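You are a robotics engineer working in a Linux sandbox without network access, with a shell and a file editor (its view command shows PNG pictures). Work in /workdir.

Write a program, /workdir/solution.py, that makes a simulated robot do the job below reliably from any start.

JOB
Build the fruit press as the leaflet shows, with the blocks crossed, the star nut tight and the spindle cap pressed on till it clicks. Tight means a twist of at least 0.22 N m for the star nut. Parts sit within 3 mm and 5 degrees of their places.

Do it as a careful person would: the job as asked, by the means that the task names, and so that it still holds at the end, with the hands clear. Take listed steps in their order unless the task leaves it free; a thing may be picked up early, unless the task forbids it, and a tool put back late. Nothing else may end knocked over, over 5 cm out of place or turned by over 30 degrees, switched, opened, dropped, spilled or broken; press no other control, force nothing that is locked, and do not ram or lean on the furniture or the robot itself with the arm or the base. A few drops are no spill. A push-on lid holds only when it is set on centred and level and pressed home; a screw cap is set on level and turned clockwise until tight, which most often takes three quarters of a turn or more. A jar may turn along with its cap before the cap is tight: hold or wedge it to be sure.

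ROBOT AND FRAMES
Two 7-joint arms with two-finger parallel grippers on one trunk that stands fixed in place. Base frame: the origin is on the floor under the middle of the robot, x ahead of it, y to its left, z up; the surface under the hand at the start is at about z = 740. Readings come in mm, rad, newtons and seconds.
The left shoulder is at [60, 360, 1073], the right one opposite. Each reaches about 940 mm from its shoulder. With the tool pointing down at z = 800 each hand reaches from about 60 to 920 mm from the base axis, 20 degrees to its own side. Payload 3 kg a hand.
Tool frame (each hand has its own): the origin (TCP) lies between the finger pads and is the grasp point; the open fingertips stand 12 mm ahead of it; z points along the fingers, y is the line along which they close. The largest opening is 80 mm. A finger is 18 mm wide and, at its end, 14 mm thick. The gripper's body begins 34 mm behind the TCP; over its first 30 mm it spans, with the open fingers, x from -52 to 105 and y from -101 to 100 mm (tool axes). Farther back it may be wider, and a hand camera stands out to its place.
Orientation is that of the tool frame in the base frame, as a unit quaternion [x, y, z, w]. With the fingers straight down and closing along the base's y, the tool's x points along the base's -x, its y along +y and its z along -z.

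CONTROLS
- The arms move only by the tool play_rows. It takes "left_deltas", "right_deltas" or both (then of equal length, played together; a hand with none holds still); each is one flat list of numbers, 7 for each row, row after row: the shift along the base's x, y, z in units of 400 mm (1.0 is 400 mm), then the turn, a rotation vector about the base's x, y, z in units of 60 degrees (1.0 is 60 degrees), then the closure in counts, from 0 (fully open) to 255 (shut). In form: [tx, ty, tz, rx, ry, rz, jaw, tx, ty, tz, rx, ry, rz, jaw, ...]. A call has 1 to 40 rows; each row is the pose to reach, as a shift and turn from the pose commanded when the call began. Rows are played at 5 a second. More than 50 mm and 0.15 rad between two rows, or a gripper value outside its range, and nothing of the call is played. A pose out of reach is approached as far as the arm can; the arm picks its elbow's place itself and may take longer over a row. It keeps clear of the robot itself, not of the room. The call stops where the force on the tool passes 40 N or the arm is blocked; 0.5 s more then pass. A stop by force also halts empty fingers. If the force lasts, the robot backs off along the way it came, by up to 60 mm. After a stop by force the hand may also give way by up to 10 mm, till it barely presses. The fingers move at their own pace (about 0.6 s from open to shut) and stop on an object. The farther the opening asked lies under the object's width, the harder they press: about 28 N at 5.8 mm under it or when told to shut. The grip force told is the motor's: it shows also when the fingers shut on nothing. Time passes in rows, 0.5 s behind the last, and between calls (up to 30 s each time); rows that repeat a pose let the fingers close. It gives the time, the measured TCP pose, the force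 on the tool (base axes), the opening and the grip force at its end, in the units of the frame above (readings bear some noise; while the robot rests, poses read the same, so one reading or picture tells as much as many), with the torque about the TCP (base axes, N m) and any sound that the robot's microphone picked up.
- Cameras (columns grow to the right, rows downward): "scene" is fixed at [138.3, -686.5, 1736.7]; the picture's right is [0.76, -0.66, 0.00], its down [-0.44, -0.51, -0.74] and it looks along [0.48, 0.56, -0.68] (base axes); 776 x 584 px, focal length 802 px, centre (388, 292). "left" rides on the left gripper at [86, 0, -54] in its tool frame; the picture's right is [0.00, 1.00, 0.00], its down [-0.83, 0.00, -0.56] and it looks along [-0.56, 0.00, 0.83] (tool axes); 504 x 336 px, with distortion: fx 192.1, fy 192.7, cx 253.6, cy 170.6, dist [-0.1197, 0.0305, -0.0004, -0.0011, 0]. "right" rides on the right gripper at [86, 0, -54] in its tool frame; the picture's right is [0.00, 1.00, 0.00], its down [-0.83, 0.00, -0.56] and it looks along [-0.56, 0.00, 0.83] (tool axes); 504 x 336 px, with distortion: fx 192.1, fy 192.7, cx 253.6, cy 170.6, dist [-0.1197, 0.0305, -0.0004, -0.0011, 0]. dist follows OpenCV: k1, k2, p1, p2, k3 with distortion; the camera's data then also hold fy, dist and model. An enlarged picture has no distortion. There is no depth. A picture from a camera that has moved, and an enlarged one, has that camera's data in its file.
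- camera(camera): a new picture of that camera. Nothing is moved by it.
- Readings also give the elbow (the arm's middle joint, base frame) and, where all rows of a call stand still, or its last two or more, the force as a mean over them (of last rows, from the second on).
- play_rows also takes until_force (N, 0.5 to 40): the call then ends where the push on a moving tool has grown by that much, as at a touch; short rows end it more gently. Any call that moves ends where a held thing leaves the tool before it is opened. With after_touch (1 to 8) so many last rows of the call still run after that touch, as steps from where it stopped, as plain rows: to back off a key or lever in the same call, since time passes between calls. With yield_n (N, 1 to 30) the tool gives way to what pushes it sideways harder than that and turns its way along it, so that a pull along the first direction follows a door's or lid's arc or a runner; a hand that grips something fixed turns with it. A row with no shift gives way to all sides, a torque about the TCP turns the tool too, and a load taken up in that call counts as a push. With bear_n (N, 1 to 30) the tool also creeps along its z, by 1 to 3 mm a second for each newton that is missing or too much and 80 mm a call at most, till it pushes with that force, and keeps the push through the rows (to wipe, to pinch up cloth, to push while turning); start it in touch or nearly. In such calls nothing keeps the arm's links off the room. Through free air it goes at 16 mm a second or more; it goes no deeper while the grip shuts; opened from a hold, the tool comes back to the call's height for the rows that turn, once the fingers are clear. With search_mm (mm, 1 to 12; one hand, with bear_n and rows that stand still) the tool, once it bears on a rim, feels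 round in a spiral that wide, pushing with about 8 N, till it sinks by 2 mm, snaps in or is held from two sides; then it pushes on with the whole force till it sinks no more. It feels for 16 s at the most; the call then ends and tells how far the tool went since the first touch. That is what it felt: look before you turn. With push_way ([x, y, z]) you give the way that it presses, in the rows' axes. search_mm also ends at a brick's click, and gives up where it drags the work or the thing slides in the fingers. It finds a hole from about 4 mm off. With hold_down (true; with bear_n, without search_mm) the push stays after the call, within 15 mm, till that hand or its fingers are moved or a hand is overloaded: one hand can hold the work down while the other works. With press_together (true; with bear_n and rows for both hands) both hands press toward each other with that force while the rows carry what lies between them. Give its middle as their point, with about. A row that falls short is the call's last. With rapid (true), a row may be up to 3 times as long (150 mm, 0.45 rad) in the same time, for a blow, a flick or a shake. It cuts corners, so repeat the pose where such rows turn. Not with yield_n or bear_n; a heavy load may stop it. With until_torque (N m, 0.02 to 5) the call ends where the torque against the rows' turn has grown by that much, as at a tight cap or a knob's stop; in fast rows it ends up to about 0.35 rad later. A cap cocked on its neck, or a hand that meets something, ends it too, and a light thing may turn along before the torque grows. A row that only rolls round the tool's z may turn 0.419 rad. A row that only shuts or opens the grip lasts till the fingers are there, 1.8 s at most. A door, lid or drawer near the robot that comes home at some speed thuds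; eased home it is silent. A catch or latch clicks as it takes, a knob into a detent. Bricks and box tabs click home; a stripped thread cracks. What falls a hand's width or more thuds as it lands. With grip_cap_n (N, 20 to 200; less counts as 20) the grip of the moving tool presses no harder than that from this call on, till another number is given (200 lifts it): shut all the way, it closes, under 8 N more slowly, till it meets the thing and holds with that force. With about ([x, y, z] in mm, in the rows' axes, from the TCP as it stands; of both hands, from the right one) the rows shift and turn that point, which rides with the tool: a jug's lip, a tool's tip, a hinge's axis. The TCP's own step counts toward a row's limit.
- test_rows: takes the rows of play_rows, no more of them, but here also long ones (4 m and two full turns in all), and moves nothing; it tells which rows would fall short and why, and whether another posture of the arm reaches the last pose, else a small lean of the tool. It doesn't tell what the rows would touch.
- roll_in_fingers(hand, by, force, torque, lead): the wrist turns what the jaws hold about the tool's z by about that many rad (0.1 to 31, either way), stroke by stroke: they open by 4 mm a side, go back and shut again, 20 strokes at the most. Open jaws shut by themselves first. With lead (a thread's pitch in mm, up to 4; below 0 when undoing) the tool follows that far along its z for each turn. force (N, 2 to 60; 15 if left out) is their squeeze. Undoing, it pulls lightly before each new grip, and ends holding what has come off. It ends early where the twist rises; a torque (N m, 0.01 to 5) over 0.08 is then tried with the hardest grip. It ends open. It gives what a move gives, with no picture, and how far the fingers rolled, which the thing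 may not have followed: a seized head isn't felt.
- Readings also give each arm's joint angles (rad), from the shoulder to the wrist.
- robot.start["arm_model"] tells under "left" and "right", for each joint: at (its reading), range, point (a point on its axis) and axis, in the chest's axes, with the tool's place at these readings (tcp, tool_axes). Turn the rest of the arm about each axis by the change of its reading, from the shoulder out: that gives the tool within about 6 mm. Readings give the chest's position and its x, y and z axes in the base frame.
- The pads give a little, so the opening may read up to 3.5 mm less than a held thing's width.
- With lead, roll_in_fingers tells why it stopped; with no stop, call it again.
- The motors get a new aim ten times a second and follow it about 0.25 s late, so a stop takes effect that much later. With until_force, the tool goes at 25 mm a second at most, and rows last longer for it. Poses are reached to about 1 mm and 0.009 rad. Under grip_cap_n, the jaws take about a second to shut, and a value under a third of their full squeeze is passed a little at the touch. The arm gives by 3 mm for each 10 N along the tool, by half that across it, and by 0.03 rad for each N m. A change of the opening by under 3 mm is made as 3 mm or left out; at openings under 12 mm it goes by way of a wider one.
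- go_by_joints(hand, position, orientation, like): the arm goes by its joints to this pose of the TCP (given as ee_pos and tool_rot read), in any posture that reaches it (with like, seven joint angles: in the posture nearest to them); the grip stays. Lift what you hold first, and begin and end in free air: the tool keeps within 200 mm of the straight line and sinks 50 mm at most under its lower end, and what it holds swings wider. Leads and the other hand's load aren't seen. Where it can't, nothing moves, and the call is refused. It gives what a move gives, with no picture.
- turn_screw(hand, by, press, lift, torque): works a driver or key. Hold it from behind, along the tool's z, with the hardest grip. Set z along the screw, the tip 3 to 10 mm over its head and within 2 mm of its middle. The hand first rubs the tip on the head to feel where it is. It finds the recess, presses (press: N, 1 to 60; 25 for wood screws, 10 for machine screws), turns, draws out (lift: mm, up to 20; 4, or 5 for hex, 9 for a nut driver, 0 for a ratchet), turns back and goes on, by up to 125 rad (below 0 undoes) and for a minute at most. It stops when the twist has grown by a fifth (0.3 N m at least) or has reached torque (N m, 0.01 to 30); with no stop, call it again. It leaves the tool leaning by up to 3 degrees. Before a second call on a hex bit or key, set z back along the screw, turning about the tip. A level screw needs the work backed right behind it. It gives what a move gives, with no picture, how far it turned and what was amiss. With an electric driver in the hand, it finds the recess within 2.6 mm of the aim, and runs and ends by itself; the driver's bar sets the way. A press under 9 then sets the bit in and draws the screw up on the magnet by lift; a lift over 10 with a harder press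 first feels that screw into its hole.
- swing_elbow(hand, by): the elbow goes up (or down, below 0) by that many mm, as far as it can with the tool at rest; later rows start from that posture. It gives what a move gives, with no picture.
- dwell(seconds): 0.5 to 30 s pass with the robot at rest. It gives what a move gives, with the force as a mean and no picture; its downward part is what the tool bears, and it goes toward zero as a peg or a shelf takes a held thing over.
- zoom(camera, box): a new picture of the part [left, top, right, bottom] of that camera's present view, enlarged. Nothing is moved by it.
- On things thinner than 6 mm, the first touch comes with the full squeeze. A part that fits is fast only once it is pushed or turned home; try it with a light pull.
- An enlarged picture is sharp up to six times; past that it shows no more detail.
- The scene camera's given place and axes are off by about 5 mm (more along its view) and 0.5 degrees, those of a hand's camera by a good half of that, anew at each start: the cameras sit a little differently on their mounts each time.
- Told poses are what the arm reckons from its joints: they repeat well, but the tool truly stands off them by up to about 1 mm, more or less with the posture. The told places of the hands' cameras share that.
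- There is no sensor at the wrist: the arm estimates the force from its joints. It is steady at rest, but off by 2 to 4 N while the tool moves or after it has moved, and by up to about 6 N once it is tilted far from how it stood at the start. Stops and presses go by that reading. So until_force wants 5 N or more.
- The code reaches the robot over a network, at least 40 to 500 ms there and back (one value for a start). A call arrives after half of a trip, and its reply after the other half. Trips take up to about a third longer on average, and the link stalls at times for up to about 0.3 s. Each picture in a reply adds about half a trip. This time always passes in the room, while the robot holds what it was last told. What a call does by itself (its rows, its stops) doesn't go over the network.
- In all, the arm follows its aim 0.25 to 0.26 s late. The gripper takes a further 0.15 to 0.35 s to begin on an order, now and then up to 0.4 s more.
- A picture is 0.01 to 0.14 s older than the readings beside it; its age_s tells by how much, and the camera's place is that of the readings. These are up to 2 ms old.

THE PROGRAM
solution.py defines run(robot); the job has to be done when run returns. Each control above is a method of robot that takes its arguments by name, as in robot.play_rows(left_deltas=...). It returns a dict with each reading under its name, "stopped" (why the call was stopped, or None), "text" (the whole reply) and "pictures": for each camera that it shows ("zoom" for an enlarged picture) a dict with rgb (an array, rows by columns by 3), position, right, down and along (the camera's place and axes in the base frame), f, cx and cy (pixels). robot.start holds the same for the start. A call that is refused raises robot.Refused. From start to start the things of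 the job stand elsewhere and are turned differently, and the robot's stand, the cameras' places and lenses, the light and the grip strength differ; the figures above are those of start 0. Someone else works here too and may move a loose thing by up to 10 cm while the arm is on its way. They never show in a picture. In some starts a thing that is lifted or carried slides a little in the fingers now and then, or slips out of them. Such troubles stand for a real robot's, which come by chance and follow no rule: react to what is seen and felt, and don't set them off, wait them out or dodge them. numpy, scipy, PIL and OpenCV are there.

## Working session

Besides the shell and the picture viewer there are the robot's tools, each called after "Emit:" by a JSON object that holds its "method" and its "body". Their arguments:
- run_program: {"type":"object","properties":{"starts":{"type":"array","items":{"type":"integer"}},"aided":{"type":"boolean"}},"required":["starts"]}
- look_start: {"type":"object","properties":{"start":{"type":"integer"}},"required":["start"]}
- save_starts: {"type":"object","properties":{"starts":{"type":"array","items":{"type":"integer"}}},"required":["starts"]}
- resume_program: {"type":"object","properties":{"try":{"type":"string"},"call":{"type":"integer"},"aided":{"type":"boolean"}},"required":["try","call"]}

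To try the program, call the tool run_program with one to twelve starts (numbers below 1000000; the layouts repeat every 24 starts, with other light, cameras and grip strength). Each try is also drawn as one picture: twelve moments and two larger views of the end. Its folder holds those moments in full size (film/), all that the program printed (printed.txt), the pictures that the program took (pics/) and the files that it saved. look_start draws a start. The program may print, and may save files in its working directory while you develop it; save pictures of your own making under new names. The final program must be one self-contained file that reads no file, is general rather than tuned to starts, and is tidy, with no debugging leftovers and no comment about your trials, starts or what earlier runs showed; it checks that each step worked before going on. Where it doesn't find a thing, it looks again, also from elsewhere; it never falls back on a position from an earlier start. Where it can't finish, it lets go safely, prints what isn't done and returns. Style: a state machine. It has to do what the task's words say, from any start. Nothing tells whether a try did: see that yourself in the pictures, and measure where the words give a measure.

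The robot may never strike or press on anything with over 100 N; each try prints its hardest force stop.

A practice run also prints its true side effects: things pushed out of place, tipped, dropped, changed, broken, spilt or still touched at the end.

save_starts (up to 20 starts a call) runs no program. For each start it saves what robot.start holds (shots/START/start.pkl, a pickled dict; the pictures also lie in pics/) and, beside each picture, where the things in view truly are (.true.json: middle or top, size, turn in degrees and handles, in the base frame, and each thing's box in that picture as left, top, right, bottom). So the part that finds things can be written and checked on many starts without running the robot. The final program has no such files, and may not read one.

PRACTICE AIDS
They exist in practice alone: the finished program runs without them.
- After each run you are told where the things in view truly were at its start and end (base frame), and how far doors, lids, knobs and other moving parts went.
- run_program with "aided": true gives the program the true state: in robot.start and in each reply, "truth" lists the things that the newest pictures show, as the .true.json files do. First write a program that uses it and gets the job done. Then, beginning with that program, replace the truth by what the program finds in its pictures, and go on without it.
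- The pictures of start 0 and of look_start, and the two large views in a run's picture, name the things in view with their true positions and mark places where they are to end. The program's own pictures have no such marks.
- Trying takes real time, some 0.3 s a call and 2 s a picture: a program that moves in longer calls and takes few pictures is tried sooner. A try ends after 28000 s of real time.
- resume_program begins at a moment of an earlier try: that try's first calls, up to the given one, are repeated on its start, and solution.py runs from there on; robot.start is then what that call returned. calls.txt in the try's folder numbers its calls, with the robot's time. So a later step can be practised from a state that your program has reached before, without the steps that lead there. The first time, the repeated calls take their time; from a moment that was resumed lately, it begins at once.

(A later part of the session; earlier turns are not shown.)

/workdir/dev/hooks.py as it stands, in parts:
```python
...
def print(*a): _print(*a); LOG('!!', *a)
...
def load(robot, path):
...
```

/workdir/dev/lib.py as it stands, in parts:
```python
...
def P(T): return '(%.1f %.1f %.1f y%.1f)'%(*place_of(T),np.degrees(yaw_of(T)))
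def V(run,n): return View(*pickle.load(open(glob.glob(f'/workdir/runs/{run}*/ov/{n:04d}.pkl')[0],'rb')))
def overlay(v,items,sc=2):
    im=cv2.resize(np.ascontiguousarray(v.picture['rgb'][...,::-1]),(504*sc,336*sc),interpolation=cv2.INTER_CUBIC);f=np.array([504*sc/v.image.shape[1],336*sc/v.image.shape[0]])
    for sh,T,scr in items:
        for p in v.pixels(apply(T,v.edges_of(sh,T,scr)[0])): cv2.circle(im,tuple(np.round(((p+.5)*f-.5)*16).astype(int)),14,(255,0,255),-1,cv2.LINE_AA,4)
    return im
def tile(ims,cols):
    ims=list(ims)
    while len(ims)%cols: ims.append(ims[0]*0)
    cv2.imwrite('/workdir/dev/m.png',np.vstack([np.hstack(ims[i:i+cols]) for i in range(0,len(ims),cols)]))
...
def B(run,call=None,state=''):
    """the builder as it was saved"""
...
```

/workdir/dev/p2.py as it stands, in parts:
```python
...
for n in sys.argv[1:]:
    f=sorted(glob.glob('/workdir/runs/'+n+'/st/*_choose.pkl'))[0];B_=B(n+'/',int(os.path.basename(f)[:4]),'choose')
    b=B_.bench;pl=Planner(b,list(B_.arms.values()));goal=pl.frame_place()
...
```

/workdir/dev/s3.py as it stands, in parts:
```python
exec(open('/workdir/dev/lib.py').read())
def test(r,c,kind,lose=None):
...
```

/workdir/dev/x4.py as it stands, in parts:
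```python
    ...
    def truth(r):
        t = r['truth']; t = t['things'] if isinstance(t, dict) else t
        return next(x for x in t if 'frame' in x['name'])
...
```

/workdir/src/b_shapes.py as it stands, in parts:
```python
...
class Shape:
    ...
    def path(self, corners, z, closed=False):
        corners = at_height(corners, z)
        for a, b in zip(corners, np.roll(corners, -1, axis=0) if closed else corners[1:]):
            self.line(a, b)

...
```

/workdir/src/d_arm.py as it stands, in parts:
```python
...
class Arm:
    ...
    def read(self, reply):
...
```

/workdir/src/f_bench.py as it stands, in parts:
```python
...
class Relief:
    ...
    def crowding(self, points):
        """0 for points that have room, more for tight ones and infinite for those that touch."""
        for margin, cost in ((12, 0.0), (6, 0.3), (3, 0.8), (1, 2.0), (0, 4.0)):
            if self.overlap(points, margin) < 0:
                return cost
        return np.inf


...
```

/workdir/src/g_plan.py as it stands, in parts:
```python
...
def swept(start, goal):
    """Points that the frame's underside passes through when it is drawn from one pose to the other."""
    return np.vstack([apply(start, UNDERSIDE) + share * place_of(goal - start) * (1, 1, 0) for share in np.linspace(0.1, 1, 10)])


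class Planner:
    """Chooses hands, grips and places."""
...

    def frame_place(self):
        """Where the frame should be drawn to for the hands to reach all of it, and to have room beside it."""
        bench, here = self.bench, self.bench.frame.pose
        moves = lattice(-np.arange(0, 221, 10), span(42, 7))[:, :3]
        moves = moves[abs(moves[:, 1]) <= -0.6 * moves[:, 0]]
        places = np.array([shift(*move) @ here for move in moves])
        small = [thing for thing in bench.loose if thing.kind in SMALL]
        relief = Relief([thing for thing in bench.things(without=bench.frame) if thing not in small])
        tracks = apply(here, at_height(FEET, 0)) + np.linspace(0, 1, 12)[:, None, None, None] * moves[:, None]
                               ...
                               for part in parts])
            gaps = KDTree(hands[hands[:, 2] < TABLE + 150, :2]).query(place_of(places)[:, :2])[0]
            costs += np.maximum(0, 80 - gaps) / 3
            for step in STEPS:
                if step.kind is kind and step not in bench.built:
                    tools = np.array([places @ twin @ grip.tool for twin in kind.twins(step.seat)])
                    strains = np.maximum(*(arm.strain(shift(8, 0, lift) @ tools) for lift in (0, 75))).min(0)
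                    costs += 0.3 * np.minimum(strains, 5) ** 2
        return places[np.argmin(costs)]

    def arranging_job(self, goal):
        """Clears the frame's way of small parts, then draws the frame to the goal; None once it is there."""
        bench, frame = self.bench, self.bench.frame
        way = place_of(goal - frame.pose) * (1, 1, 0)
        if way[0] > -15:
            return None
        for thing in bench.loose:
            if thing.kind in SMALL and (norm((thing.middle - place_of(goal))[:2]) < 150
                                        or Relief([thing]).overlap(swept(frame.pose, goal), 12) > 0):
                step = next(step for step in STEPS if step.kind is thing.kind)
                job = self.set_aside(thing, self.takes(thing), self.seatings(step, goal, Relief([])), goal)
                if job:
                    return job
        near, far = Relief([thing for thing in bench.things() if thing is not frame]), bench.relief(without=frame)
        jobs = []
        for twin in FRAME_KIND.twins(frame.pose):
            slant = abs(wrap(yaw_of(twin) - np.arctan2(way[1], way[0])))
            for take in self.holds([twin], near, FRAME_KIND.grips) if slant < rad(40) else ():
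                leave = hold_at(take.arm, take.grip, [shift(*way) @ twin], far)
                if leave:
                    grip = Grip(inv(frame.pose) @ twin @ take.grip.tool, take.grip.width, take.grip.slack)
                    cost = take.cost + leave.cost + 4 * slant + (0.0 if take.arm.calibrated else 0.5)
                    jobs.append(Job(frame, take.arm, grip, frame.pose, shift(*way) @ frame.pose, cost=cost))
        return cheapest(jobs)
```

Emit:
{"method": "run_program", "body": {"starts": [24,26,29,30,33,35], "aided": true}}

```text
start 24: the program ran to its end; ended at 851 s after 475 calls; force stops 0; side effects: press stave8 on the floor; picture: runs/026_start24/film.png
truly, at the start (base frame, mm): fruit press frame middle [744.0, 91.0, 833.0], turned -83.0 degrees; press stave middle [820.0, 490.0, 790.0], turned 0.0 degrees; press stave middle [820.0, 440.0, 790.0], turned 0.0 degrees; press stave middle [820.0, 390.0, 790.0], turned 0.0 degrees; press stave middle [820.0, 340.0, 790.0], turned 0.0 degrees; press stave middle [820.0, 290.0, 790.0], turned 0.0 degrees; press stave middle [745.0, 490.0, 790.0], turned 0.0 degrees; press stave middle [745.0, 440.0, 790.0], turned 0.0 degrees; press stave middle [745.0, 390.0, 790.0], turned 0.0 degrees; press stave middle [745.0, 340.0, 790.0], turned 0.0 degrees; press stave middle [745.0, 290.0, 790.0], turned 0.0 degrees; drain plate middle [800.0, -113.0, 753.0], turned -90.0 degrees; half plate middle [829.0, -240.0, 767.0], turned -90.0 degrees; press block middle [700.0, -113.0, 753.0], turned -90.0 degrees; half plate middle [749.0, -240.0, 767.0], turned -90.0 degrees; press block middle [635.0, -113.0, 753.0], turned -90.0 degrees
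truly, at the end (base frame, mm): fruit press frame middle [621.0, 85.0, 833.0], turned -82.0 degrees; press stave middle [619.0, 393.0, 754.0], turned 74.0 degrees; press stave middle [622.0, 363.0, 764.0], turned 167.0 degrees; press stave middle [782.0, 198.0, 744.0], turned -18.0 degrees; press stave middle [650.0, 199.0, 744.0], turned 137.0 degrees; press stave middle [721.0, 244.0, 744.0], turned -90.0 degrees; press stave middle [693.0, 162.0, 750.0], turned -166.0 degrees; press stave middle [627.0, 174.0, 752.0], turned -32.0 degrees; press stave middle [357.0, 133.0, 4.0], turned -61.0 degrees; press stave middle [714.0, 198.0, 744.0], turned 102.0 degrees; press stave middle [738.0, 106.0, 744.0], turned 5.0 degrees; drain plate middle [627.0, 86.0, 809.0], turned -83.0 degrees; half plate middle [651.0, 89.0, 827.0], turned -82.0 degrees; press block middle [679.0, -13.0, 758.0], turned -62.0 degrees; half plate middle [603.0, 83.0, 827.0], turned 97.0 degrees; press block middle [620.0, -62.0, 758.0], turned -3.0 degrees
set_down: the star nut has not come to stand
set_down: the star nut has not come to stand
set_down: the star nut has not come to stand
Not done: a stave is not in place; a stave is not in place; a stave is not in place; a stave is not in place; a stave is not in place; a stave is not in place; a stave is not in place; a stave is not in place; a stave is not in place; a stave is not in place; a block is not in place; a block is not in place; a washer is not in place; a star nut is not in place; a spindle cap is not in place; the star nut is not tight; the cap has not clicked
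built 3 calls 475 t 850.2

start 26: the program ran to its end; ended at 722 s after 419 calls; force stops 0; side effects: press stave6 on the floor; picture: runs/026_start26/film.png
truly, at the start (base frame, mm): fruit press frame middle [740.0, -16.0, 833.0], turned -102.0 degrees; press stave middle [793.0, 348.0, 790.0], turned 3.0 degrees; press stave middle [795.0, 298.0, 790.0], turned 3.0 degrees; press stave middle [798.0, 248.0, 790.0], turned 3.0 degrees; press stave middle [800.0, 198.0, 790.0], turned 3.0 degrees; press stave middle [803.0, 148.0, 790.0], turned 3.0 degrees; press stave middle [718.0, 344.0, 790.0], turned 3.0 degrees; press stave middle [720.0, 294.0, 790.0], turned 3.0 degrees; press stave middle [723.0, 244.0, 790.0], turned 3.0 degrees; press stave middle [726.0, 195.0, 790.0], turned 3.0 degrees; press stave middle [728.0, 145.0, 790.0], turned 3.0 degrees; drain plate middle [794.0, -249.0, 753.0], turned -85.0 degrees; half plate middle [835.0, -373.0, 767.0], turned -85.0 degrees; press block middle [695.0, -258.0, 753.0], turned -85.0 degrees; half plate middle [755.0, -380.0, 767.0], turned -85.0 degrees; press block middle [630.0, -264.0, 753.0], turned -85.0 degrees
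truly, at the end (base frame, mm): fruit press frame middle [622.0, -34.0, 833.0], turned -101.0 degrees; press stave middle [664.0, 68.0, 753.0], turned -168.0 degrees; press stave middle [655.0, 166.0, 754.0], turned -159.0 degrees; press stave middle [581.0, 171.0, 754.0], turned 90.0 degrees; press stave middle [755.0, 5.0, 754.0], turned 3.0 degrees; press stave middle [762.0, 31.0, 744.0], turned -9.0 degrees; press stave middle [-53.0, 411.0, 4.0], turned 55.0 degrees; press stave middle [651.0, 284.0, 754.0], turned 29.0 degrees; press stave middle [655.0, 97.0, 751.0], turned -58.0 degrees; press stave middle [718.0, 72.0, 752.0], turned 35.0 degrees; press stave middle [703.0, 48.0, 744.0], turned -5.0 degrees; drain plate middle [628.0, -35.0, 809.0], turned -81.0 degrees; half plate middle [652.0, -40.0, 827.0], turned -101.0 degrees; press block middle [713.0, -147.0, 749.0], turned -10.0 degrees; half plate middle [604.0, -30.0, 827.0], turned 79.0 degrees; press block middle [614.0, -175.0, 758.0], turned -18.0 degrees
pick: the fingers met something over the star nut
pick: the fingers met something over the spindle cap
Not done: a stave is not in place; a stave is not in place; a stave is not in place; a stave is not in place; a stave is not in place; a stave is not in place; a stave is not in place; a stave is not in place; a stave is not in place; a stave is not in place; a block is not in place; a block is not in place; a washer is not in place; a star nut is not in place; a spindle cap is not in place; the star nut is not tight; the cap has not clicked
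built 3 calls 419 t 722.2

start 29: the program ran to its end; ended at 1118 s after 534 calls; force stops 0; side effects: press collar on the floor; picture: runs/026_start29/film.png
truly, at the start (base frame, mm): fruit press frame middle [745.0, -32.0, 833.0], turned -94.0 degrees; press stave middle [820.0, 340.0, 790.0], turned 0.0 degrees; press stave middle [820.0, 290.0, 790.0], turned 0.0 degrees; press stave middle [820.0, 240.0, 790.0], turned 0.0 degrees; press stave middle [820.0, 190.0, 790.0], turned 0.0 degrees; press stave middle [820.0, 140.0, 790.0], turned 0.0 degrees; press stave middle [745.0, 340.0, 790.0], turned 0.0 degrees; press stave middle [745.0, 290.0, 790.0], turned 0.0 degrees; press stave middle [745.0, 240.0, 790.0], turned 0.0 degrees; press stave middle [745.0, 190.0, 790.0], turned 0.0 degrees; press stave middle [745.0, 140.0, 790.0], turned 0.0 degrees; drain plate middle [805.0, -261.0, 753.0], turned -88.0 degrees; half plate middle [840.0, -387.0, 767.0], turned -88.0 degrees; press block middle [705.0, -265.0, 753.0], turned -88.0 degrees; half plate middle [760.0, -390.0, 767.0], turned -88.0 degrees; press block middle [640.0, -268.0, 753.0], turned -88.0 degrees
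truly, at the end (base frame, mm): fruit press frame middle [625.0, -41.0, 833.0], turned -95.0 degrees; press stave middle [782.0, 244.0, 790.0], turned 78.0 degrees; press stave middle [704.0, 143.0, 762.0], turned -175.0 degrees; press stave middle [694.0, 40.0, 775.0], turned -36.0 degrees; press stave middle [627.0, 28.0, 744.0], turned -160.0 degrees; press stave middle [706.0, 84.0, 750.0], turned 45.0 degrees; press stave middle [616.0, 230.0, 754.0], turned -32.0 degrees; press stave middle [576.0, 71.0, 744.0], turned 115.0 degrees; press stave middle [628.0, 163.0, 764.0], turned -20.0 degrees; press stave middle [762.0, 64.0, 744.0], turned -166.0 degrees; press stave middle [679.0, 136.0, 754.0], turned 97.0 degrees; drain plate middle [631.0, -41.0, 809.0], turned -107.0 degrees; half plate middle [656.0, -43.0, 827.0], turned -95.0 degrees; press block middle [683.0, -158.0, 757.0], turned 132.0 degrees; half plate middle [607.0, -40.0, 827.0], turned 85.0 degrees; press block middle [641.0, -234.0, 758.0], turned -89.0 degrees
pick: the fingers met something over the star nut
pick: the fingers met something over the star nut
pick: the fingers met something over the star nut
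pick: the fingers met something over the star nut
pick: the fingers met something over the star nut
pick: the fingers met something over the star nut
pick: the fingers met something over the star nut
pick: the fingers met something over the star nut
pick: the fingers met something over the star nut
pick: the fingers met something over the star nut
pick: the fingers met something over the star nut
pick: the fingers met something over the star nut
pick: the fingers met something over the star nut
pick: the fingers met something over the star nut
pick: the fingers met something over the star nut
pick: the fingers met something over the star nut
pick: the fingers met something over the star nut
pick: the fingers met something over the star nut
pick: the fingers met something over the star nut
Not done: a stave is not in place; a stave is not in place; a stave is not in place; a stave is not in place; a stave is not in place; a stave is not in place; a stave is not in place; a stave is not in place; a stave is not in place; a stave is not in place; a block is not in place; a block is not in place; a washer is not in place; a star nut is not in place; a spindle cap is not in place; the star nut is not tight; the cap has not clicked
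built 3 calls 534 t 1118.0

start 30: the program ran to its end; ended at 446 s after 221 calls; force stops 0; side effects: none; picture: runs/026_start30/film.png
truly, at the start (base frame, mm): fruit press frame middle [749.0, 178.0, 833.0], turned -74.0 degrees; press stave middle [820.0, 540.0, 790.0], turned 0.0 degrees; press stave middle [820.0, 490.0, 790.0], turned 0.0 degrees; press stave middle [820.0, 440.0, 790.0], turned 0.0 degrees; press stave middle [820.0, 390.0, 790.0], turned 0.0 degrees; press stave middle [820.0, 340.0, 790.0], turned 0.0 degrees; press stave middle [745.0, 540.0, 790.0], turned 0.0 degrees; press stave middle [745.0, 490.0, 790.0], turned 0.0 degrees; press stave middle [745.0, 440.0, 790.0], turned 0.0 degrees; press stave middle [745.0, 390.0, 790.0], turned 0.0 degrees; press stave middle [745.0, 340.0, 790.0], turned 0.0 degrees; drain plate middle [815.0, -36.0, 753.0], turned -92.0 degrees; half plate middle [840.0, -164.0, 767.0], turned -92.0 degrees; press block middle [715.0, -33.0, 753.0], turned -92.0 degrees; half plate middle [760.0, -162.0, 767.0], turned -92.0 degrees; press block middle [650.0, -32.0, 753.0], turned -92.0 degrees
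truly, at the end (base frame, mm): fruit press frame middle [749.0, 178.0, 833.0], turned -74.0 degrees; press stave middle [820.0, 540.0, 790.0], turned 0.0 degrees; press stave middle [820.0, 490.0, 790.0], turned 0.0 degrees; press stave middle [820.0, 440.0, 790.0], turned 0.0 degrees; press stave middle [820.0, 390.0, 790.0], turned 0.0 degrees; press stave middle [820.0, 340.0, 790.0], turned 0.0 degrees; press stave middle [745.0, 540.0, 790.0], turned 0.0 degrees; press stave middle [745.0, 490.0, 790.0], turned 0.0 degrees; press stave middle [745.0, 440.0, 790.0], turned 0.0 degrees; press stave middle [745.0, 390.0, 790.0], turned 0.0 degrees; press stave middle [745.0, 340.0, 790.0], turned 0.0 degrees; drain plate middle [755.0, 179.0, 809.0], turned -1.0 degrees; half plate middle [840.0, -164.0, 767.0], turned -92.0 degrees; press block middle [715.0, -33.0, 753.0], turned -92.0 degrees; half plate middle [799.0, -71.0, 767.0], turned -93.0 degrees; press block middle [650.0, -32.0, 753.0], turned -92.0 degrees
no hand can bring a half plate to its place
pick: the half plate is not where it was
no hand can bring a half plate to its place
no hand can bring a half plate to its place
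no hand can bring a half plate to its place
no hand can bring a half plate to its place
no hand can bring a half plate to its place
no hand can bring a half plate to its place
no hand can bring a half plate to its place
Not done: a half plate is not in place; a half plate is not in place; a stave is not in place; a stave is not in place; a stave is not in place; a stave is not in place; a stave is not in place; a stave is not in place; a stave is not in place; a stave is not in place; a stave is not in place; a stave is not in place; a block is not in place; a block is not in place; a washer is not in place; a star nut is not in place; a spindle cap is not in place; the star nut is not tight; the cap has not clicked
built 1 calls 221 t 445.5

start 33: the program ran to its end; ended at 911 s after 486 calls; force stops 2, the hardest at 40 N; side effects: none; picture: runs/026_start33/film.png
truly, at the start (base frame, mm): fruit press frame middle [727.0, -44.0, 833.0], turned -92.0 degrees; press stave middle [820.0, 340.0, 790.0], turned 0.0 degrees; press stave middle [820.0, 290.0, 790.0], turned 0.0 degrees; press stave middle [820.0, 240.0, 790.0], turned 0.0 degrees; press stave middle [820.0, 190.0, 790.0], turned 0.0 degrees; press stave middle [820.0, 140.0, 790.0], turned 0.0 degrees; press stave middle [745.0, 340.0, 790.0], turned 0.0 degrees; press stave middle [745.0, 290.0, 790.0], turned 0.0 degrees; press stave middle [745.0, 240.0, 790.0], turned 0.0 degrees; press stave middle [745.0, 190.0, 790.0], turned 0.0 degrees; press stave middle [745.0, 140.0, 790.0], turned 0.0 degrees; drain plate middle [800.0, -263.0, 753.0], turned -90.0 degrees; half plate middle [829.0, -390.0, 767.0], turned -90.0 degrees; press block middle [700.0, -263.0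, 753.0], turned -90.0 degrees; half plate middle [749.0, -390.0, 767.0], turned -90.0 degrees; press block middle [635.0, -263.0, 753.0], turned -90.0 degrees
truly, at the end (base frame, mm): fruit press frame middle [620.0, -33.0, 833.0], turned -92.0 degrees; press stave middle [777.0, 187.0, 764.0], turned 162.0 degrees; press stave middle [687.0, 16.0, 749.0], turned -38.0 degrees; press stave middle [789.0, 8.0, 754.0], turned 10.0 degrees; press stave middle [714.0, 130.0, 774.0], turned -100.0 degrees; press stave middle [657.0, 78.0, 749.0], turned 2.0 degrees; press stave middle [701.0, 48.0, 755.0], turned 129.0 degrees; press stave middle [692.0, 222.0, 754.0], turned 20.0 degrees; press stave middle [739.0, 87.0, 744.0], turned 85.0 degrees; press stave middle [662.0, 138.0, 754.0], turned -91.0 degrees; press stave middle [732.0, -4.0, 744.0], turned 24.0 degrees; drain plate middle [626.0, -34.0, 809.0], turned -89.0 degrees; half plate middle [650.0, -34.0, 827.0], turned -92.0 degrees; press block middle [689.0, -228.0, 753.0], turned -36.0 degrees; half plate middle [602.0, -33.0, 827.0], turned 88.0 degrees; press block middle [632.0, -148.0, 777.0], turned -89.0 degrees
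pick: the left arm stopped on its way: stopped in row 13 (left hand): the force on the tool passed its limit at 40 N (the readings are from after the stop); the commanded pose is now the measured one
pick: the left arm stopped on its way: stopped in row 12 (left hand): the force on the tool passed its limit at 40 N (the readings are from after the stop); the commanded pose is now the measured one
no hand can bring a star nut to its place
no hand can bring a star nut to its place
no hand can bring a star nut to its place
no hand can bring a star nut to its place
no hand can bring a star nut to its place
no hand can bring a star nut to its place
no hand can bring a star nut to its place
Not done: a star nut is not in place; a spindle cap is not in place; the cap has not clicked
built 16 calls 486 t 910.8

start 35: the program ran to its end; ended at 443 s after 210 calls; force stops 0; side effects: none; picture: runs/026_start35/film.png
truly, at the start (base frame, mm): fruit press frame middle [745.0, 46.0, 833.0], turned -95.0 degrees; press stave middle [788.0, 444.0, 790.0], turned 2.0 degrees; press stave middle [790.0, 394.0, 790.0], turned 2.0 degrees; press stave middle [792.0, 344.0, 790.0], turned 2.0 degrees; press stave middle [794.0, 294.0, 790.0], turned 2.0 degrees; press stave middle [795.0, 244.0, 790.0], turned 2.0 degrees; press stave middle [713.0, 442.0, 790.0], turned 2.0 degrees; press stave middle [715.0, 392.0, 790.0], turned 2.0 degrees; press stave middle [717.0, 342.0, 790.0], turned 2.0 degrees; press stave middle [719.0, 292.0, 790.0], turned 2.0 degrees; press stave middle [720.0, 242.0, 790.0], turned 2.0 degrees; drain plate middle [817.0, -149.0, 753.0], turned -89.0 degrees; half plate middle [849.0, -275.0, 767.0], turned -89.0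 degrees; press block middle [717.0, -151.0, 753.0], turned -89.0 degrees; half plate middle [769.0, -277.0, 767.0], turned -89.0 degrees; press block middle [652.0, -153.0, 753.0], turned -89.0 degrees
truly, at the end (base frame, mm): fruit press frame middle [745.0, 46.0, 833.0], turned -95.0 degrees; press stave middle [788.0, 444.0, 790.0], turned 2.0 degrees; press stave middle [790.0, 394.0, 790.0], turned 2.0 degrees; press stave middle [792.0, 344.0, 790.0], turned 2.0 degrees; press stave middle [794.0, 294.0, 790.0], turned 2.0 degrees; press stave middle [795.0, 244.0, 790.0], turned 2.0 degrees; press stave middle [713.0, 442.0, 790.0], turned 2.0 degrees; press stave middle [715.0, 392.0, 790.0], turned 2.0 degrees; press stave middle [717.0, 342.0, 790.0], turned 2.0 degrees; press stave middle [719.0, 292.0, 790.0], turned 2.0 degrees; press stave middle [720.0, 242.0, 790.0], turned 2.0 degrees; drain plate middle [751.0, 46.0, 809.0], turned -109.0 degrees; half plate middle [849.0, -275.0, 767.0], turned -89.0 degrees; press block middle [717.0, -151.0, 753.0], turned -89.0 degrees; half plate middle [727.0, 48.0, 827.0], turned 84.0 degrees; press block middle [652.0, -153.0, 753.0], turned -89.0 degrees
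no hand can bring a half plate to its place
no hand can bring a half plate to its place
no hand can bring a half plate to its place
no hand can bring a half plate to its place
no hand can bring a half plate to its place
no hand can bring a half plate to its place
no hand can bring a half plate to its place
no hand can bring a half plate to its place
Not done: a half plate is not in place; a stave is not in place; a stave is not in place; a stave is not in place; a stave is not in place; a stave is not in place; a stave is not in place; a stave is not in place; a stave is not in place; a stave is not in place; a stave is not in place; a block is not in place; a block is not in place; a washer is not in place; a star nut is not in place; a spindle cap is not in place; the star nut is not tight; the cap has not clicked
built 2 calls 210 t 442.4
```

```bash
cd /workdir; export OMP_NUM_THREADS=1 OPENBLAS_NUM_THREADS=1; cat > dev/f.sh <<'E'
R=${R:-026}
g () { awk -v a=$2 -v b=$3 '{if(match($0,/#[0-9]+/)){n=substr($0,RSTART+1,RLENGTH-1)+0} if(n>=a&&n<=b)print}' runs/${R}_start$1/log.txt | cut -c1-${4:-190}; }
h () { g $1 $2 $3 400 | grep -v -E "fit #[0-9]+ frame|== (CHOOSE|RECOVER)" | sed 's/ E\[[^]]*\]//; s/ T\[[^]]*\]//; s/{.until_force.: \([0-9]*\)}/U\1/' | cut -c1-${4:-135}; }
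f () { g $1 $2 $3 400 | grep -v -E "fit #|EXTRA|SEAT" | sed 's/ T\[[^]]*\]//; s/{.until_force.: \([0-9]*\)}/U\1/' | cut -c1-${4:-150}; }
E
. dev/f.sh; for s in 24 26 29 33; do grep -A1 "== SLIDE" runs/026_start$s/log.txt | tail -1 | cut -c1-170;  grep "== PICK.*frame" runs/026_start$s/log.txt | cut -c1-150; grep -A12 "== SLIDE" runs/026_start$s/log.txt | grep "fit" | tail -1; done; grep -n -B6 "!! pick: the left arm" runs/026_start33/log.txt | sed 's/ T\[[^]]*\]//' | cut -c1-170 | head -16;  python dev/p1.py 026_start30 026_start35 | cut -c1-200
```

```text
  #45 t125 l rows 40  -> [571.5, 93.3, 851.9] F[-0.1, 5.5, 8.7] T[0.53, 0.17, -0.19] w13.2 g33 E[ 256  205 1283]  
== PICK #34 t93 cpu45 frame left grip 2 (751.4 92.5 739.9|-0.0 -0.0 -82.9) -> (626.3 82.3 739.9|-0.0 -0.0 -82.9) cost 1.3
    fit #48 frame 0.86/421 (627.8 84.9 739.9|-0.0 -0.0 -82.8)
  #43 t111 r rows 39  -> [571.2, -39.1, 854.2] F[-2.1, 0.6, 13.0] T[0.02, 0.05, 0.35] w13.3 g30 E[ 218 -132 1246]  
== PICK #31 t76 cpu41 frame right grip 2 (746.1 -18.3 739.9|-0.0 -0.0 -101.6) -> (626.2 -35.8 739.9|-0.0 -0.0 -101.6) cost 0.9
    fit #46 frame 0.86/408 (628.6 -35.5 740.1|-0.0 -0.0 -101.7)
  #43 t118 r rows 39  -> [576.0, -52.1, 851.9] F[-2.1, -4.8, 14.1] T[0.63, 0.08, 0.01] w13.3 g37 E[ 190 -116 1248]  
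== PICK #32 t80 cpu42 frame right grip 2 (750.1 -30.8 739.3|-0.0 0.0 -94.3) -> (629.1 -37.2 739.3|-0.0 0.0 -94.3) cost 0.9
    fit #46 frame 0.82/416 (630.8 -39.2 740.2|-0.0 0.0 -94.4)
  #75 t202 l rows 36  -> [572.7, -17.9, 855.0] F[2.3, 6.7, 11.7] T[0.16, -0.09, 0.18] w13.2 g20 E[ 221  130 1240]  
== PICK #64 t172 cpu71 frame left grip 2 (732.6 -44.7 740.3|0.0 -0.0 -92.0) -> (622.3 -36.9 740.3|0.0 -0.0 -92.0) cost 1.8
    fit #78 frame 0.83/414 (626.5 -35.1 740.7|0.0 -0.0 -91.0)
165-    fit #37 spindle 0.36/91 (677.2 79.7 752.6|-66.7 -70.9 -66.7)
166-    fit #37 spindle 0.38/91 (677.2 80.0 752.9|-66.6 -70.9 -66.6)
167-    fit #37 spindle 0.42/92 (677.7 76.8 749.5|-63.5 -72.8 -63.5)
168-    fit #37 spindle 0.05/81 (683.2 83.6 754.3|-0.5 -90.0 -0.5)
169-  #38 t118 l rows 14  -> [676.9, 81.8, 782.2] F[-1.0, -1.0, 0.0] w33.9 g0 E[ 302  210 1233] row 13 (left hand): the force on the tool passed its limit  
170-    EXTRA ['stops so far: 1, the hardest at 40 N', "truth: [{'name': 'fruit press frame', 'centre': [727.0, -44.0, 833.0], 'size': [171.0, 204.0, 186.0], 'yaw': -92.0
171:!! pick: the left arm stopped on its way: stopped in row 13 (left hand): the force on the tool passed its limit at 40 N (the readings are from after the stop); the co
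--
222-    fit #43 spindle 0.31/123 (677.8 91.1 749.7|64.6 -72.2 64.6)
223-    fit #43 spindle 0.27/123 (677.9 91.5 750.1|64.6 -72.1 64.6)
224-    fit #43 spindle 0.29/123 (676.7 89.8 748.1|69.4 -69.2 69.4)
225-    fit #43 spindle 0.07/80 (686.2 82.2 751.2|-2.1 -90.0 -2.1)
226-  #44 t136 l rows 14  -> [676.3, 82.3, 782.3] F[-0.3, -0.3, 0.3] w33.9 g0 E[ 297  201 1231] row 12 (left hand): the force on the tool passed its limit  
227-    EXTRA ['stops so far: 2, the hardest at 40 N', "truth: [{'name': 'fruit press frame', 'centre': [727.0, -44.0, 833.0], 'size': [171.0, 204.0, 186.0], 'yaw': -92.0
228:!! pick: the left arm stopped on its way: stopped in row 12 (left hand): the force on the tool passed its limit at 40 N (the readings are from after the stop); the co
START 026_start30 (756.8 178.1 742.0 y-74.6) (756.8 178.1 742.0 y-74.6) 0.1s []
   drL0:1.1 !!NONE
START 026_start35 (749.5 43.3 742.0 y-95.6) (749.5 43.3 742.0 y-95.6) 0.1s []
   drR0:0.8 haR0:2.3 !!NONE
```

```bash
cd /workdir; export OMP_NUM_THREADS=1 OPENBLAS_NUM_THREADS=1; . dev/f.sh; f 33 27 64 | grep -v "fit" | cut -c1-175 | head -42; cat > /tmp/d1.py <<'E'
exec(open('/workdir/dev/lib.py').read())
import inspect,textwrap
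src=textwrap.dedent(open('/workdir/src/g_plan.py').read().split('    def frame_place')[1].split('    def arranging')[0].join(['    def frame_place',''])).replace('return places[np.argmin(costs)]','return locals()')
exec(src)
for n in ('026_start30','026_start35'):
    f=sorted(glob.glob('/workdir/runs/'+n+'/st/*_choose.pkl'))[0];b=B(n+'/',int(os.path.basename(f)[:4]),'choose')
    L=frame_place(Planner(b.bench,list(b.arms.values())))
    for i in range(len(L['moves'])):
        if L['moves'][i][0] in (0,-100) and L['moves'][i][1] in (0,-21,21): print(L['moves'][i],L['room'][i],L['relief'].crowding(swept(L['here'],L['places'][i])),L['costs'][i],L['tracks'][-1,i,:,0].min(),b.bench.front)
E
python /tmp/d1.py
```

```text
  #27 t79 l rows 6  -> [715.8, -51.0, 991.5] F[-1.3, 0.4, 0.6] w80.1 g0 E[ 309  197 1208]  
  #28 t81 l rows 5  -> [729.7, -40.5, 993.5] F[0.1, -0.3, 1.0] w80.1 g0 E[ 320  210 1201]  
  #30 t91 l rows 9  -> [690.9, -22.5, 985.9] F[-0.7, 0.4, -0.8] w80.1 g0 E[ 250  233 1307]  
  #32 t99 l rows 9  -> [732.0, -49.2, 996.0] F[-1.3, 0.2, 1.0] w80.1 g0 E[ 317  190 1181]  
   mount (-0.7 -2.3 -4.9|-0.1 0.1 0.0) frame (732.6 -44.7 740.3|0.0 -0.0 -92.0)
== CHOOSE #33 t99 cpu50
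== PICK #33 t99 cpu53 spindle cap left grip 1 (674.4 83.2 742.0|-0.0 -0.0 -90.0) -> (640.0 180.0 750.0|0.0 0.0 -30.0) cost 0.8
  #34 t108 l rows 9  -> [703.9, 17.0, 974.5] F[-0.5, 0.6, 0.4] w33.9 g0 E[ 282  226 1271]  
  #35 t110 l rows 9  -> [674.1, 83.1, 952.5] F[-0.2, -0.6, 0.1] w33.9 g0 E[ 265  271 1311]  
  #36 t112 l rows 5  -> [675.0, 84.0, 815.5] F[-1.7, 0.0, -0.2] w33.9 g0 E[ 309  255 1256]  
  #38 t118 l rows 14  -> [676.9, 81.8, 782.2] F[-1.0, -1.0, 0.0] w33.9 g0 E[ 302  210 1233] row 13 (left hand): the force on the tool passed its limit
!! pick: the left arm stopped on its way: stopped in row 13 (left hand): the force on the tool passed its limit at 40 N (the readings are from after t
== RECOVER #38 t118 cpu56
  #39 t122 l rows 17  -> [677.0, 82.3, 1010.5] F[-1.3, -0.1, -0.3] w33.9 g0 E[ 241  251 1322]  
== CHOOSE #39 t122 cpu56
== PICK #39 t122 cpu59 spindle cap left grip 1 (677.0 82.6 740.8|-0.0 -0.0 -90.0) -> (640.0 180.0 750.0|0.0 0.0 -30.0) cost 0.8
  #40 t127 l rows 7  -> [676.9, 82.0, 913.6] F[-1.0, 0.6, 0.5] w33.9 g0 E[ 268  245 1296]  
  #41 t129 l rows 6  -> [677.6, 82.9, 836.1] F[-0.7, -0.8, -0.2] w33.9 g0 E[ 300  248 1265]  
  #42 t130 l rows 2  -> [677.4, 83.0, 815.0] F[-1.3, -0.8, 0.9] w33.9 g0 E[ 306  245 1254]  
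  #44 t136 l rows 14  -> [676.3, 82.3, 782.3] F[-0.3, -0.3, 0.3] w33.9 g0 E[ 297  201 1231] row 12 (left hand): the force on the tool passed its limit
!! pick: the left arm stopped on its way: stopped in row 12 (left hand): the force on the tool passed its limit at 40 N (the readings are from after t
== RECOVER #44 t136 cpu61
  #45 t140 l rows 17  -> [676.3, 82.4, 1010.4] F[-1.2, 0.2, -0.4] w33.9 g0 E[ 238  244 1321]  
== CHOOSE #45 t140 cpu61
== PICK #45 t140 cpu64 spindle cap left grip 1 (676.8 82.7 740.6|0.0 -0.0 -90.0) -> (640.0 180.0 750.0|0.0 0.0 -30.0) cost 0.8
  #46 t144 l rows 6  -> [677.1, 82.8, 923.4] F[-0.3, 0.1, 1.2] w33.9 g0 E[ 262  238 1299]  
  #47 t146 l rows 6  -> [677.1, 83.1, 836.4] F[-0.8, 0.1, 0.3] w33.9 g0 E[ 296  240 1264]  
  #48 t147 l rows 2  -> [677.1, 82.5, 815.0] F[-0.9, 0.1, 1.2] w33.9 g0 E[ 302  237 1254]  
  #50 t152 l rows 4  -> [676.8, 82.9, 773.9] F[-1.1, -0.4, 1.5] w33.9 g0 E[ 314  229 1231]  
  #52 t154 l rows 6 U8 -> [677.0, 82.9, 755.5] F[-1.4, 0.6, 0.1] w33.9 g0 E[ 320  227 1219]  
  #54 t156 l rows 3  -> [677.0, 82.8, 755.6] F[-1.6, 0.6, -0.1] w21.0 g20 E[ 320  227 1220]  
  #55 t158 l rows 5  -> [677.2, 83.1, 782.1] F[-0.1, 0.9, -0.9] w21.0 g20 E[ 312  231 1236]  
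== SET_DOWN #55 t158 cpu67
  #56 t159 l rows 2  -> [677.2, 82.7, 821.0] F[-1.7, -0.5, 0.0] w21.0 g20 E[ 300  237 1257]  
  #57 t161 l rows 6  -> [657.3, 136.8, 820.6] F[-0.1, -1.2, -0.7] w21.0 g20 E[ 282  239 1279]  
  #58 t163 l rows 5  -> [639.8, 180.4, 820.6] F[0.0, -0.7, 0.4] w21.0 g20 E[ 269  244 1295]  
  #59 t164 l rows 2  -> [640.2, 179.9, 796.0] F[-0.3, -1.0, -0.5] w21.0 g20 E[ 281  240 1282]  
  #61 t169 l rows 23 U6 -> [641.0, 180.0, 765.7] F[-0.3, -0.8, -0.1] w21.0 g20 E[ 294  234 1264] row 18 (left hand): the force on the tool changed by 
  #62 t170 l rows 3  -> [640.9, 180.0, 765.7] F[-0.3, -0.8, -0.4] w34.2 g0 E[ 294  234 1264]  
  #63 t172 l rows 5  -> [640.3, 180.5, 810.6] F[-1.3, -0.5, -0.8] w34.2 g0 E[ 275  243 1290]  
== CHOOSE #64 t172 cpu71
== PICK #64 t172 cpu71 frame left grip 2 (732.6 -44.7 740.3|0.0 -0.0 -92.0) -> (622.3 -36.9 740.3|0.0 -0.0 -92.0) cost 1.8
[-100.  -21.    0.] 26.0 0.0 inf 596.2216430488224 696.134479358889
[0. 0. 0.] 30.0 0.0 43.98463307890246 696.2216430488224 696.134479358889
[-100.    0.    0.] 24.0 0.0 inf 596.2216430488224 696.134479358889
[-100.   21.    0.] 24.390625 0.0 inf 596.2216430488224 696.134479358889
[-100.  -21.    0.] 24.390625 0.0 inf 600.0142918405621 661.8671908710937
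[0. 0. 0.] 30.0 0.0 14.969490997873514 700.0142918405621 661.8671908710937
[-100.    0.    0.] 30.0 0.0 inf 600.0142918405621 661.8671908710937
[-100.   21.    0.] 25.96875 0.0 inf 600.0142918405621 661.8671908710937
```

```bash
cd /workdir; export OMP_NUM_THREADS=1 OPENBLAS_NUM_THREADS=1; . dev/f.sh; for s in 24 26 29; do grep -B7 -m1 -E "!! (set_down|pick: the fing)" runs/026_start$s/log.txt | grep -v EXTRA | sed 's/ T\[[^]]*\]//; s/ E\[[^]]*\]//' | cut -c1-150 | tail -4;  grep "== PICK.*star" runs/026_start$s/log.txt | head -1 | cut -c1-170; done; grep -h -E "SLID|GAUGED" runs/026*/log.txt | head; python - <<'E'
import json
exec(open('/workdir/dev/lib.py').read())
ims=[]
for s in (24,26,29):
    T=json.load(open(f'runs/026_start{s}/truth.json'));print(s,[(k[6:],v['centre'],v['tilt']) for k,v in T.items() if 'block' in k or 'stave' not in k and 'half' not in k and 'drain' not in k and 'frame' not in k])
    ns=sorted(int(os.path.basename(x)[:4]) for x in glob.glob(f'runs/026_start{s}/ov/*.pkl'))[-12:]
    for n in (ns[1],ns[2]): ims.append(cv2.resize(overlay(V(f'026_start{s}',n),[],2),None,fx=.7,fy=.7,interpolation=cv2.INTER_AREA))
tile(ims,2)
E
```

```text
    fit #370 star 0.53/221 (636.8 358.5 779.5|-9.0 -6.1 -179.4) d [-2.2 -1.5 -2.5] [ 4.  -5.5  0.3]
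  #371 t668 l rows 2  -> [626.4, 346.5, 798.7] F[-0.1, -1.4, -2.9] w45.8 g33  
  #372 t669 l rows 23 {'until_force': 6} -> [626.9, 346.4, 796.9] F[-0.6, -1.4, -1.2] w45.8 g33 row 4 (left hand): the force on the tool changed by as
!! set_down: the star nut has not come to stand
== PICK #355 t639 cpu124 star nut left grip 6 (879.4 523.7 742.0|0.0 -0.0 158.3) -> (640.0 360.0 750.0|0.0 0.0 180.0) cost 1.6
    fit #346 star 0.81/227 (591.6 348.4 752.4|-0.0 -0.0 -138.6)
    fit #346 star 0.79/227 (591.6 348.4 752.3|-0.0 -0.0 -138.5)
  #347 t605 l rows 7 {'until_force': 8} -> [592.0, 348.7, 771.3] F[0.1, 1.5, 1.0] w67.3 g0 row 7 (left hand): the force on the tool changed by as much
!! pick: the fingers met something over the star nut
== PICK #340 t587 cpu134 star nut left grip 2 (593.5 349.1 750.0|-0.0 -0.0 -138.3) -> (-0.0 0.0 167.0|0.0 0.0 -0.0) cost 0.0
    fit #353 star 0.73/226 (631.2 126.6 752.5|0.0 -0.0 -61.1)
    fit #353 star 0.75/226 (631.2 126.7 752.6|0.0 0.0 -61.1)
  #354 t650 l rows 6 {'until_force': 8} -> [632.9, 126.9, 785.3] F[2.2, 1.1, 2.7] w68.2 g0 row 4 (left hand): the force on the tool changed by as much
!! pick: the fingers met something over the star nut
== PICK #348 t634 cpu133 star nut left grip 2 (633.1 125.0 750.0|0.0 0.0 -60.7) -> (-0.0 0.0 167.0|-0.0 -0.0 -0.0) cost 0.0
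== SLIDE #44 t116 cpu49
!! GAUGED (0.0 -0.0 0.0|-0.0 -0.0 -0.0) step None
!! GAUGED (0.0 -0.0 0.0|-0.0 -0.0 -0.0) step None
== SLIDE #42 t103 cpu46
== SLIDE #42 t110 cpu47
== SLIDE #74 t194 cpu75
24 [('block', [620.0, -62.0, 758.0], 6)]
26 [('block', [614.0, -175.0, 758.0], 18)]
29 [('block', [641.0, -234.0, 758.0], 6)]
```

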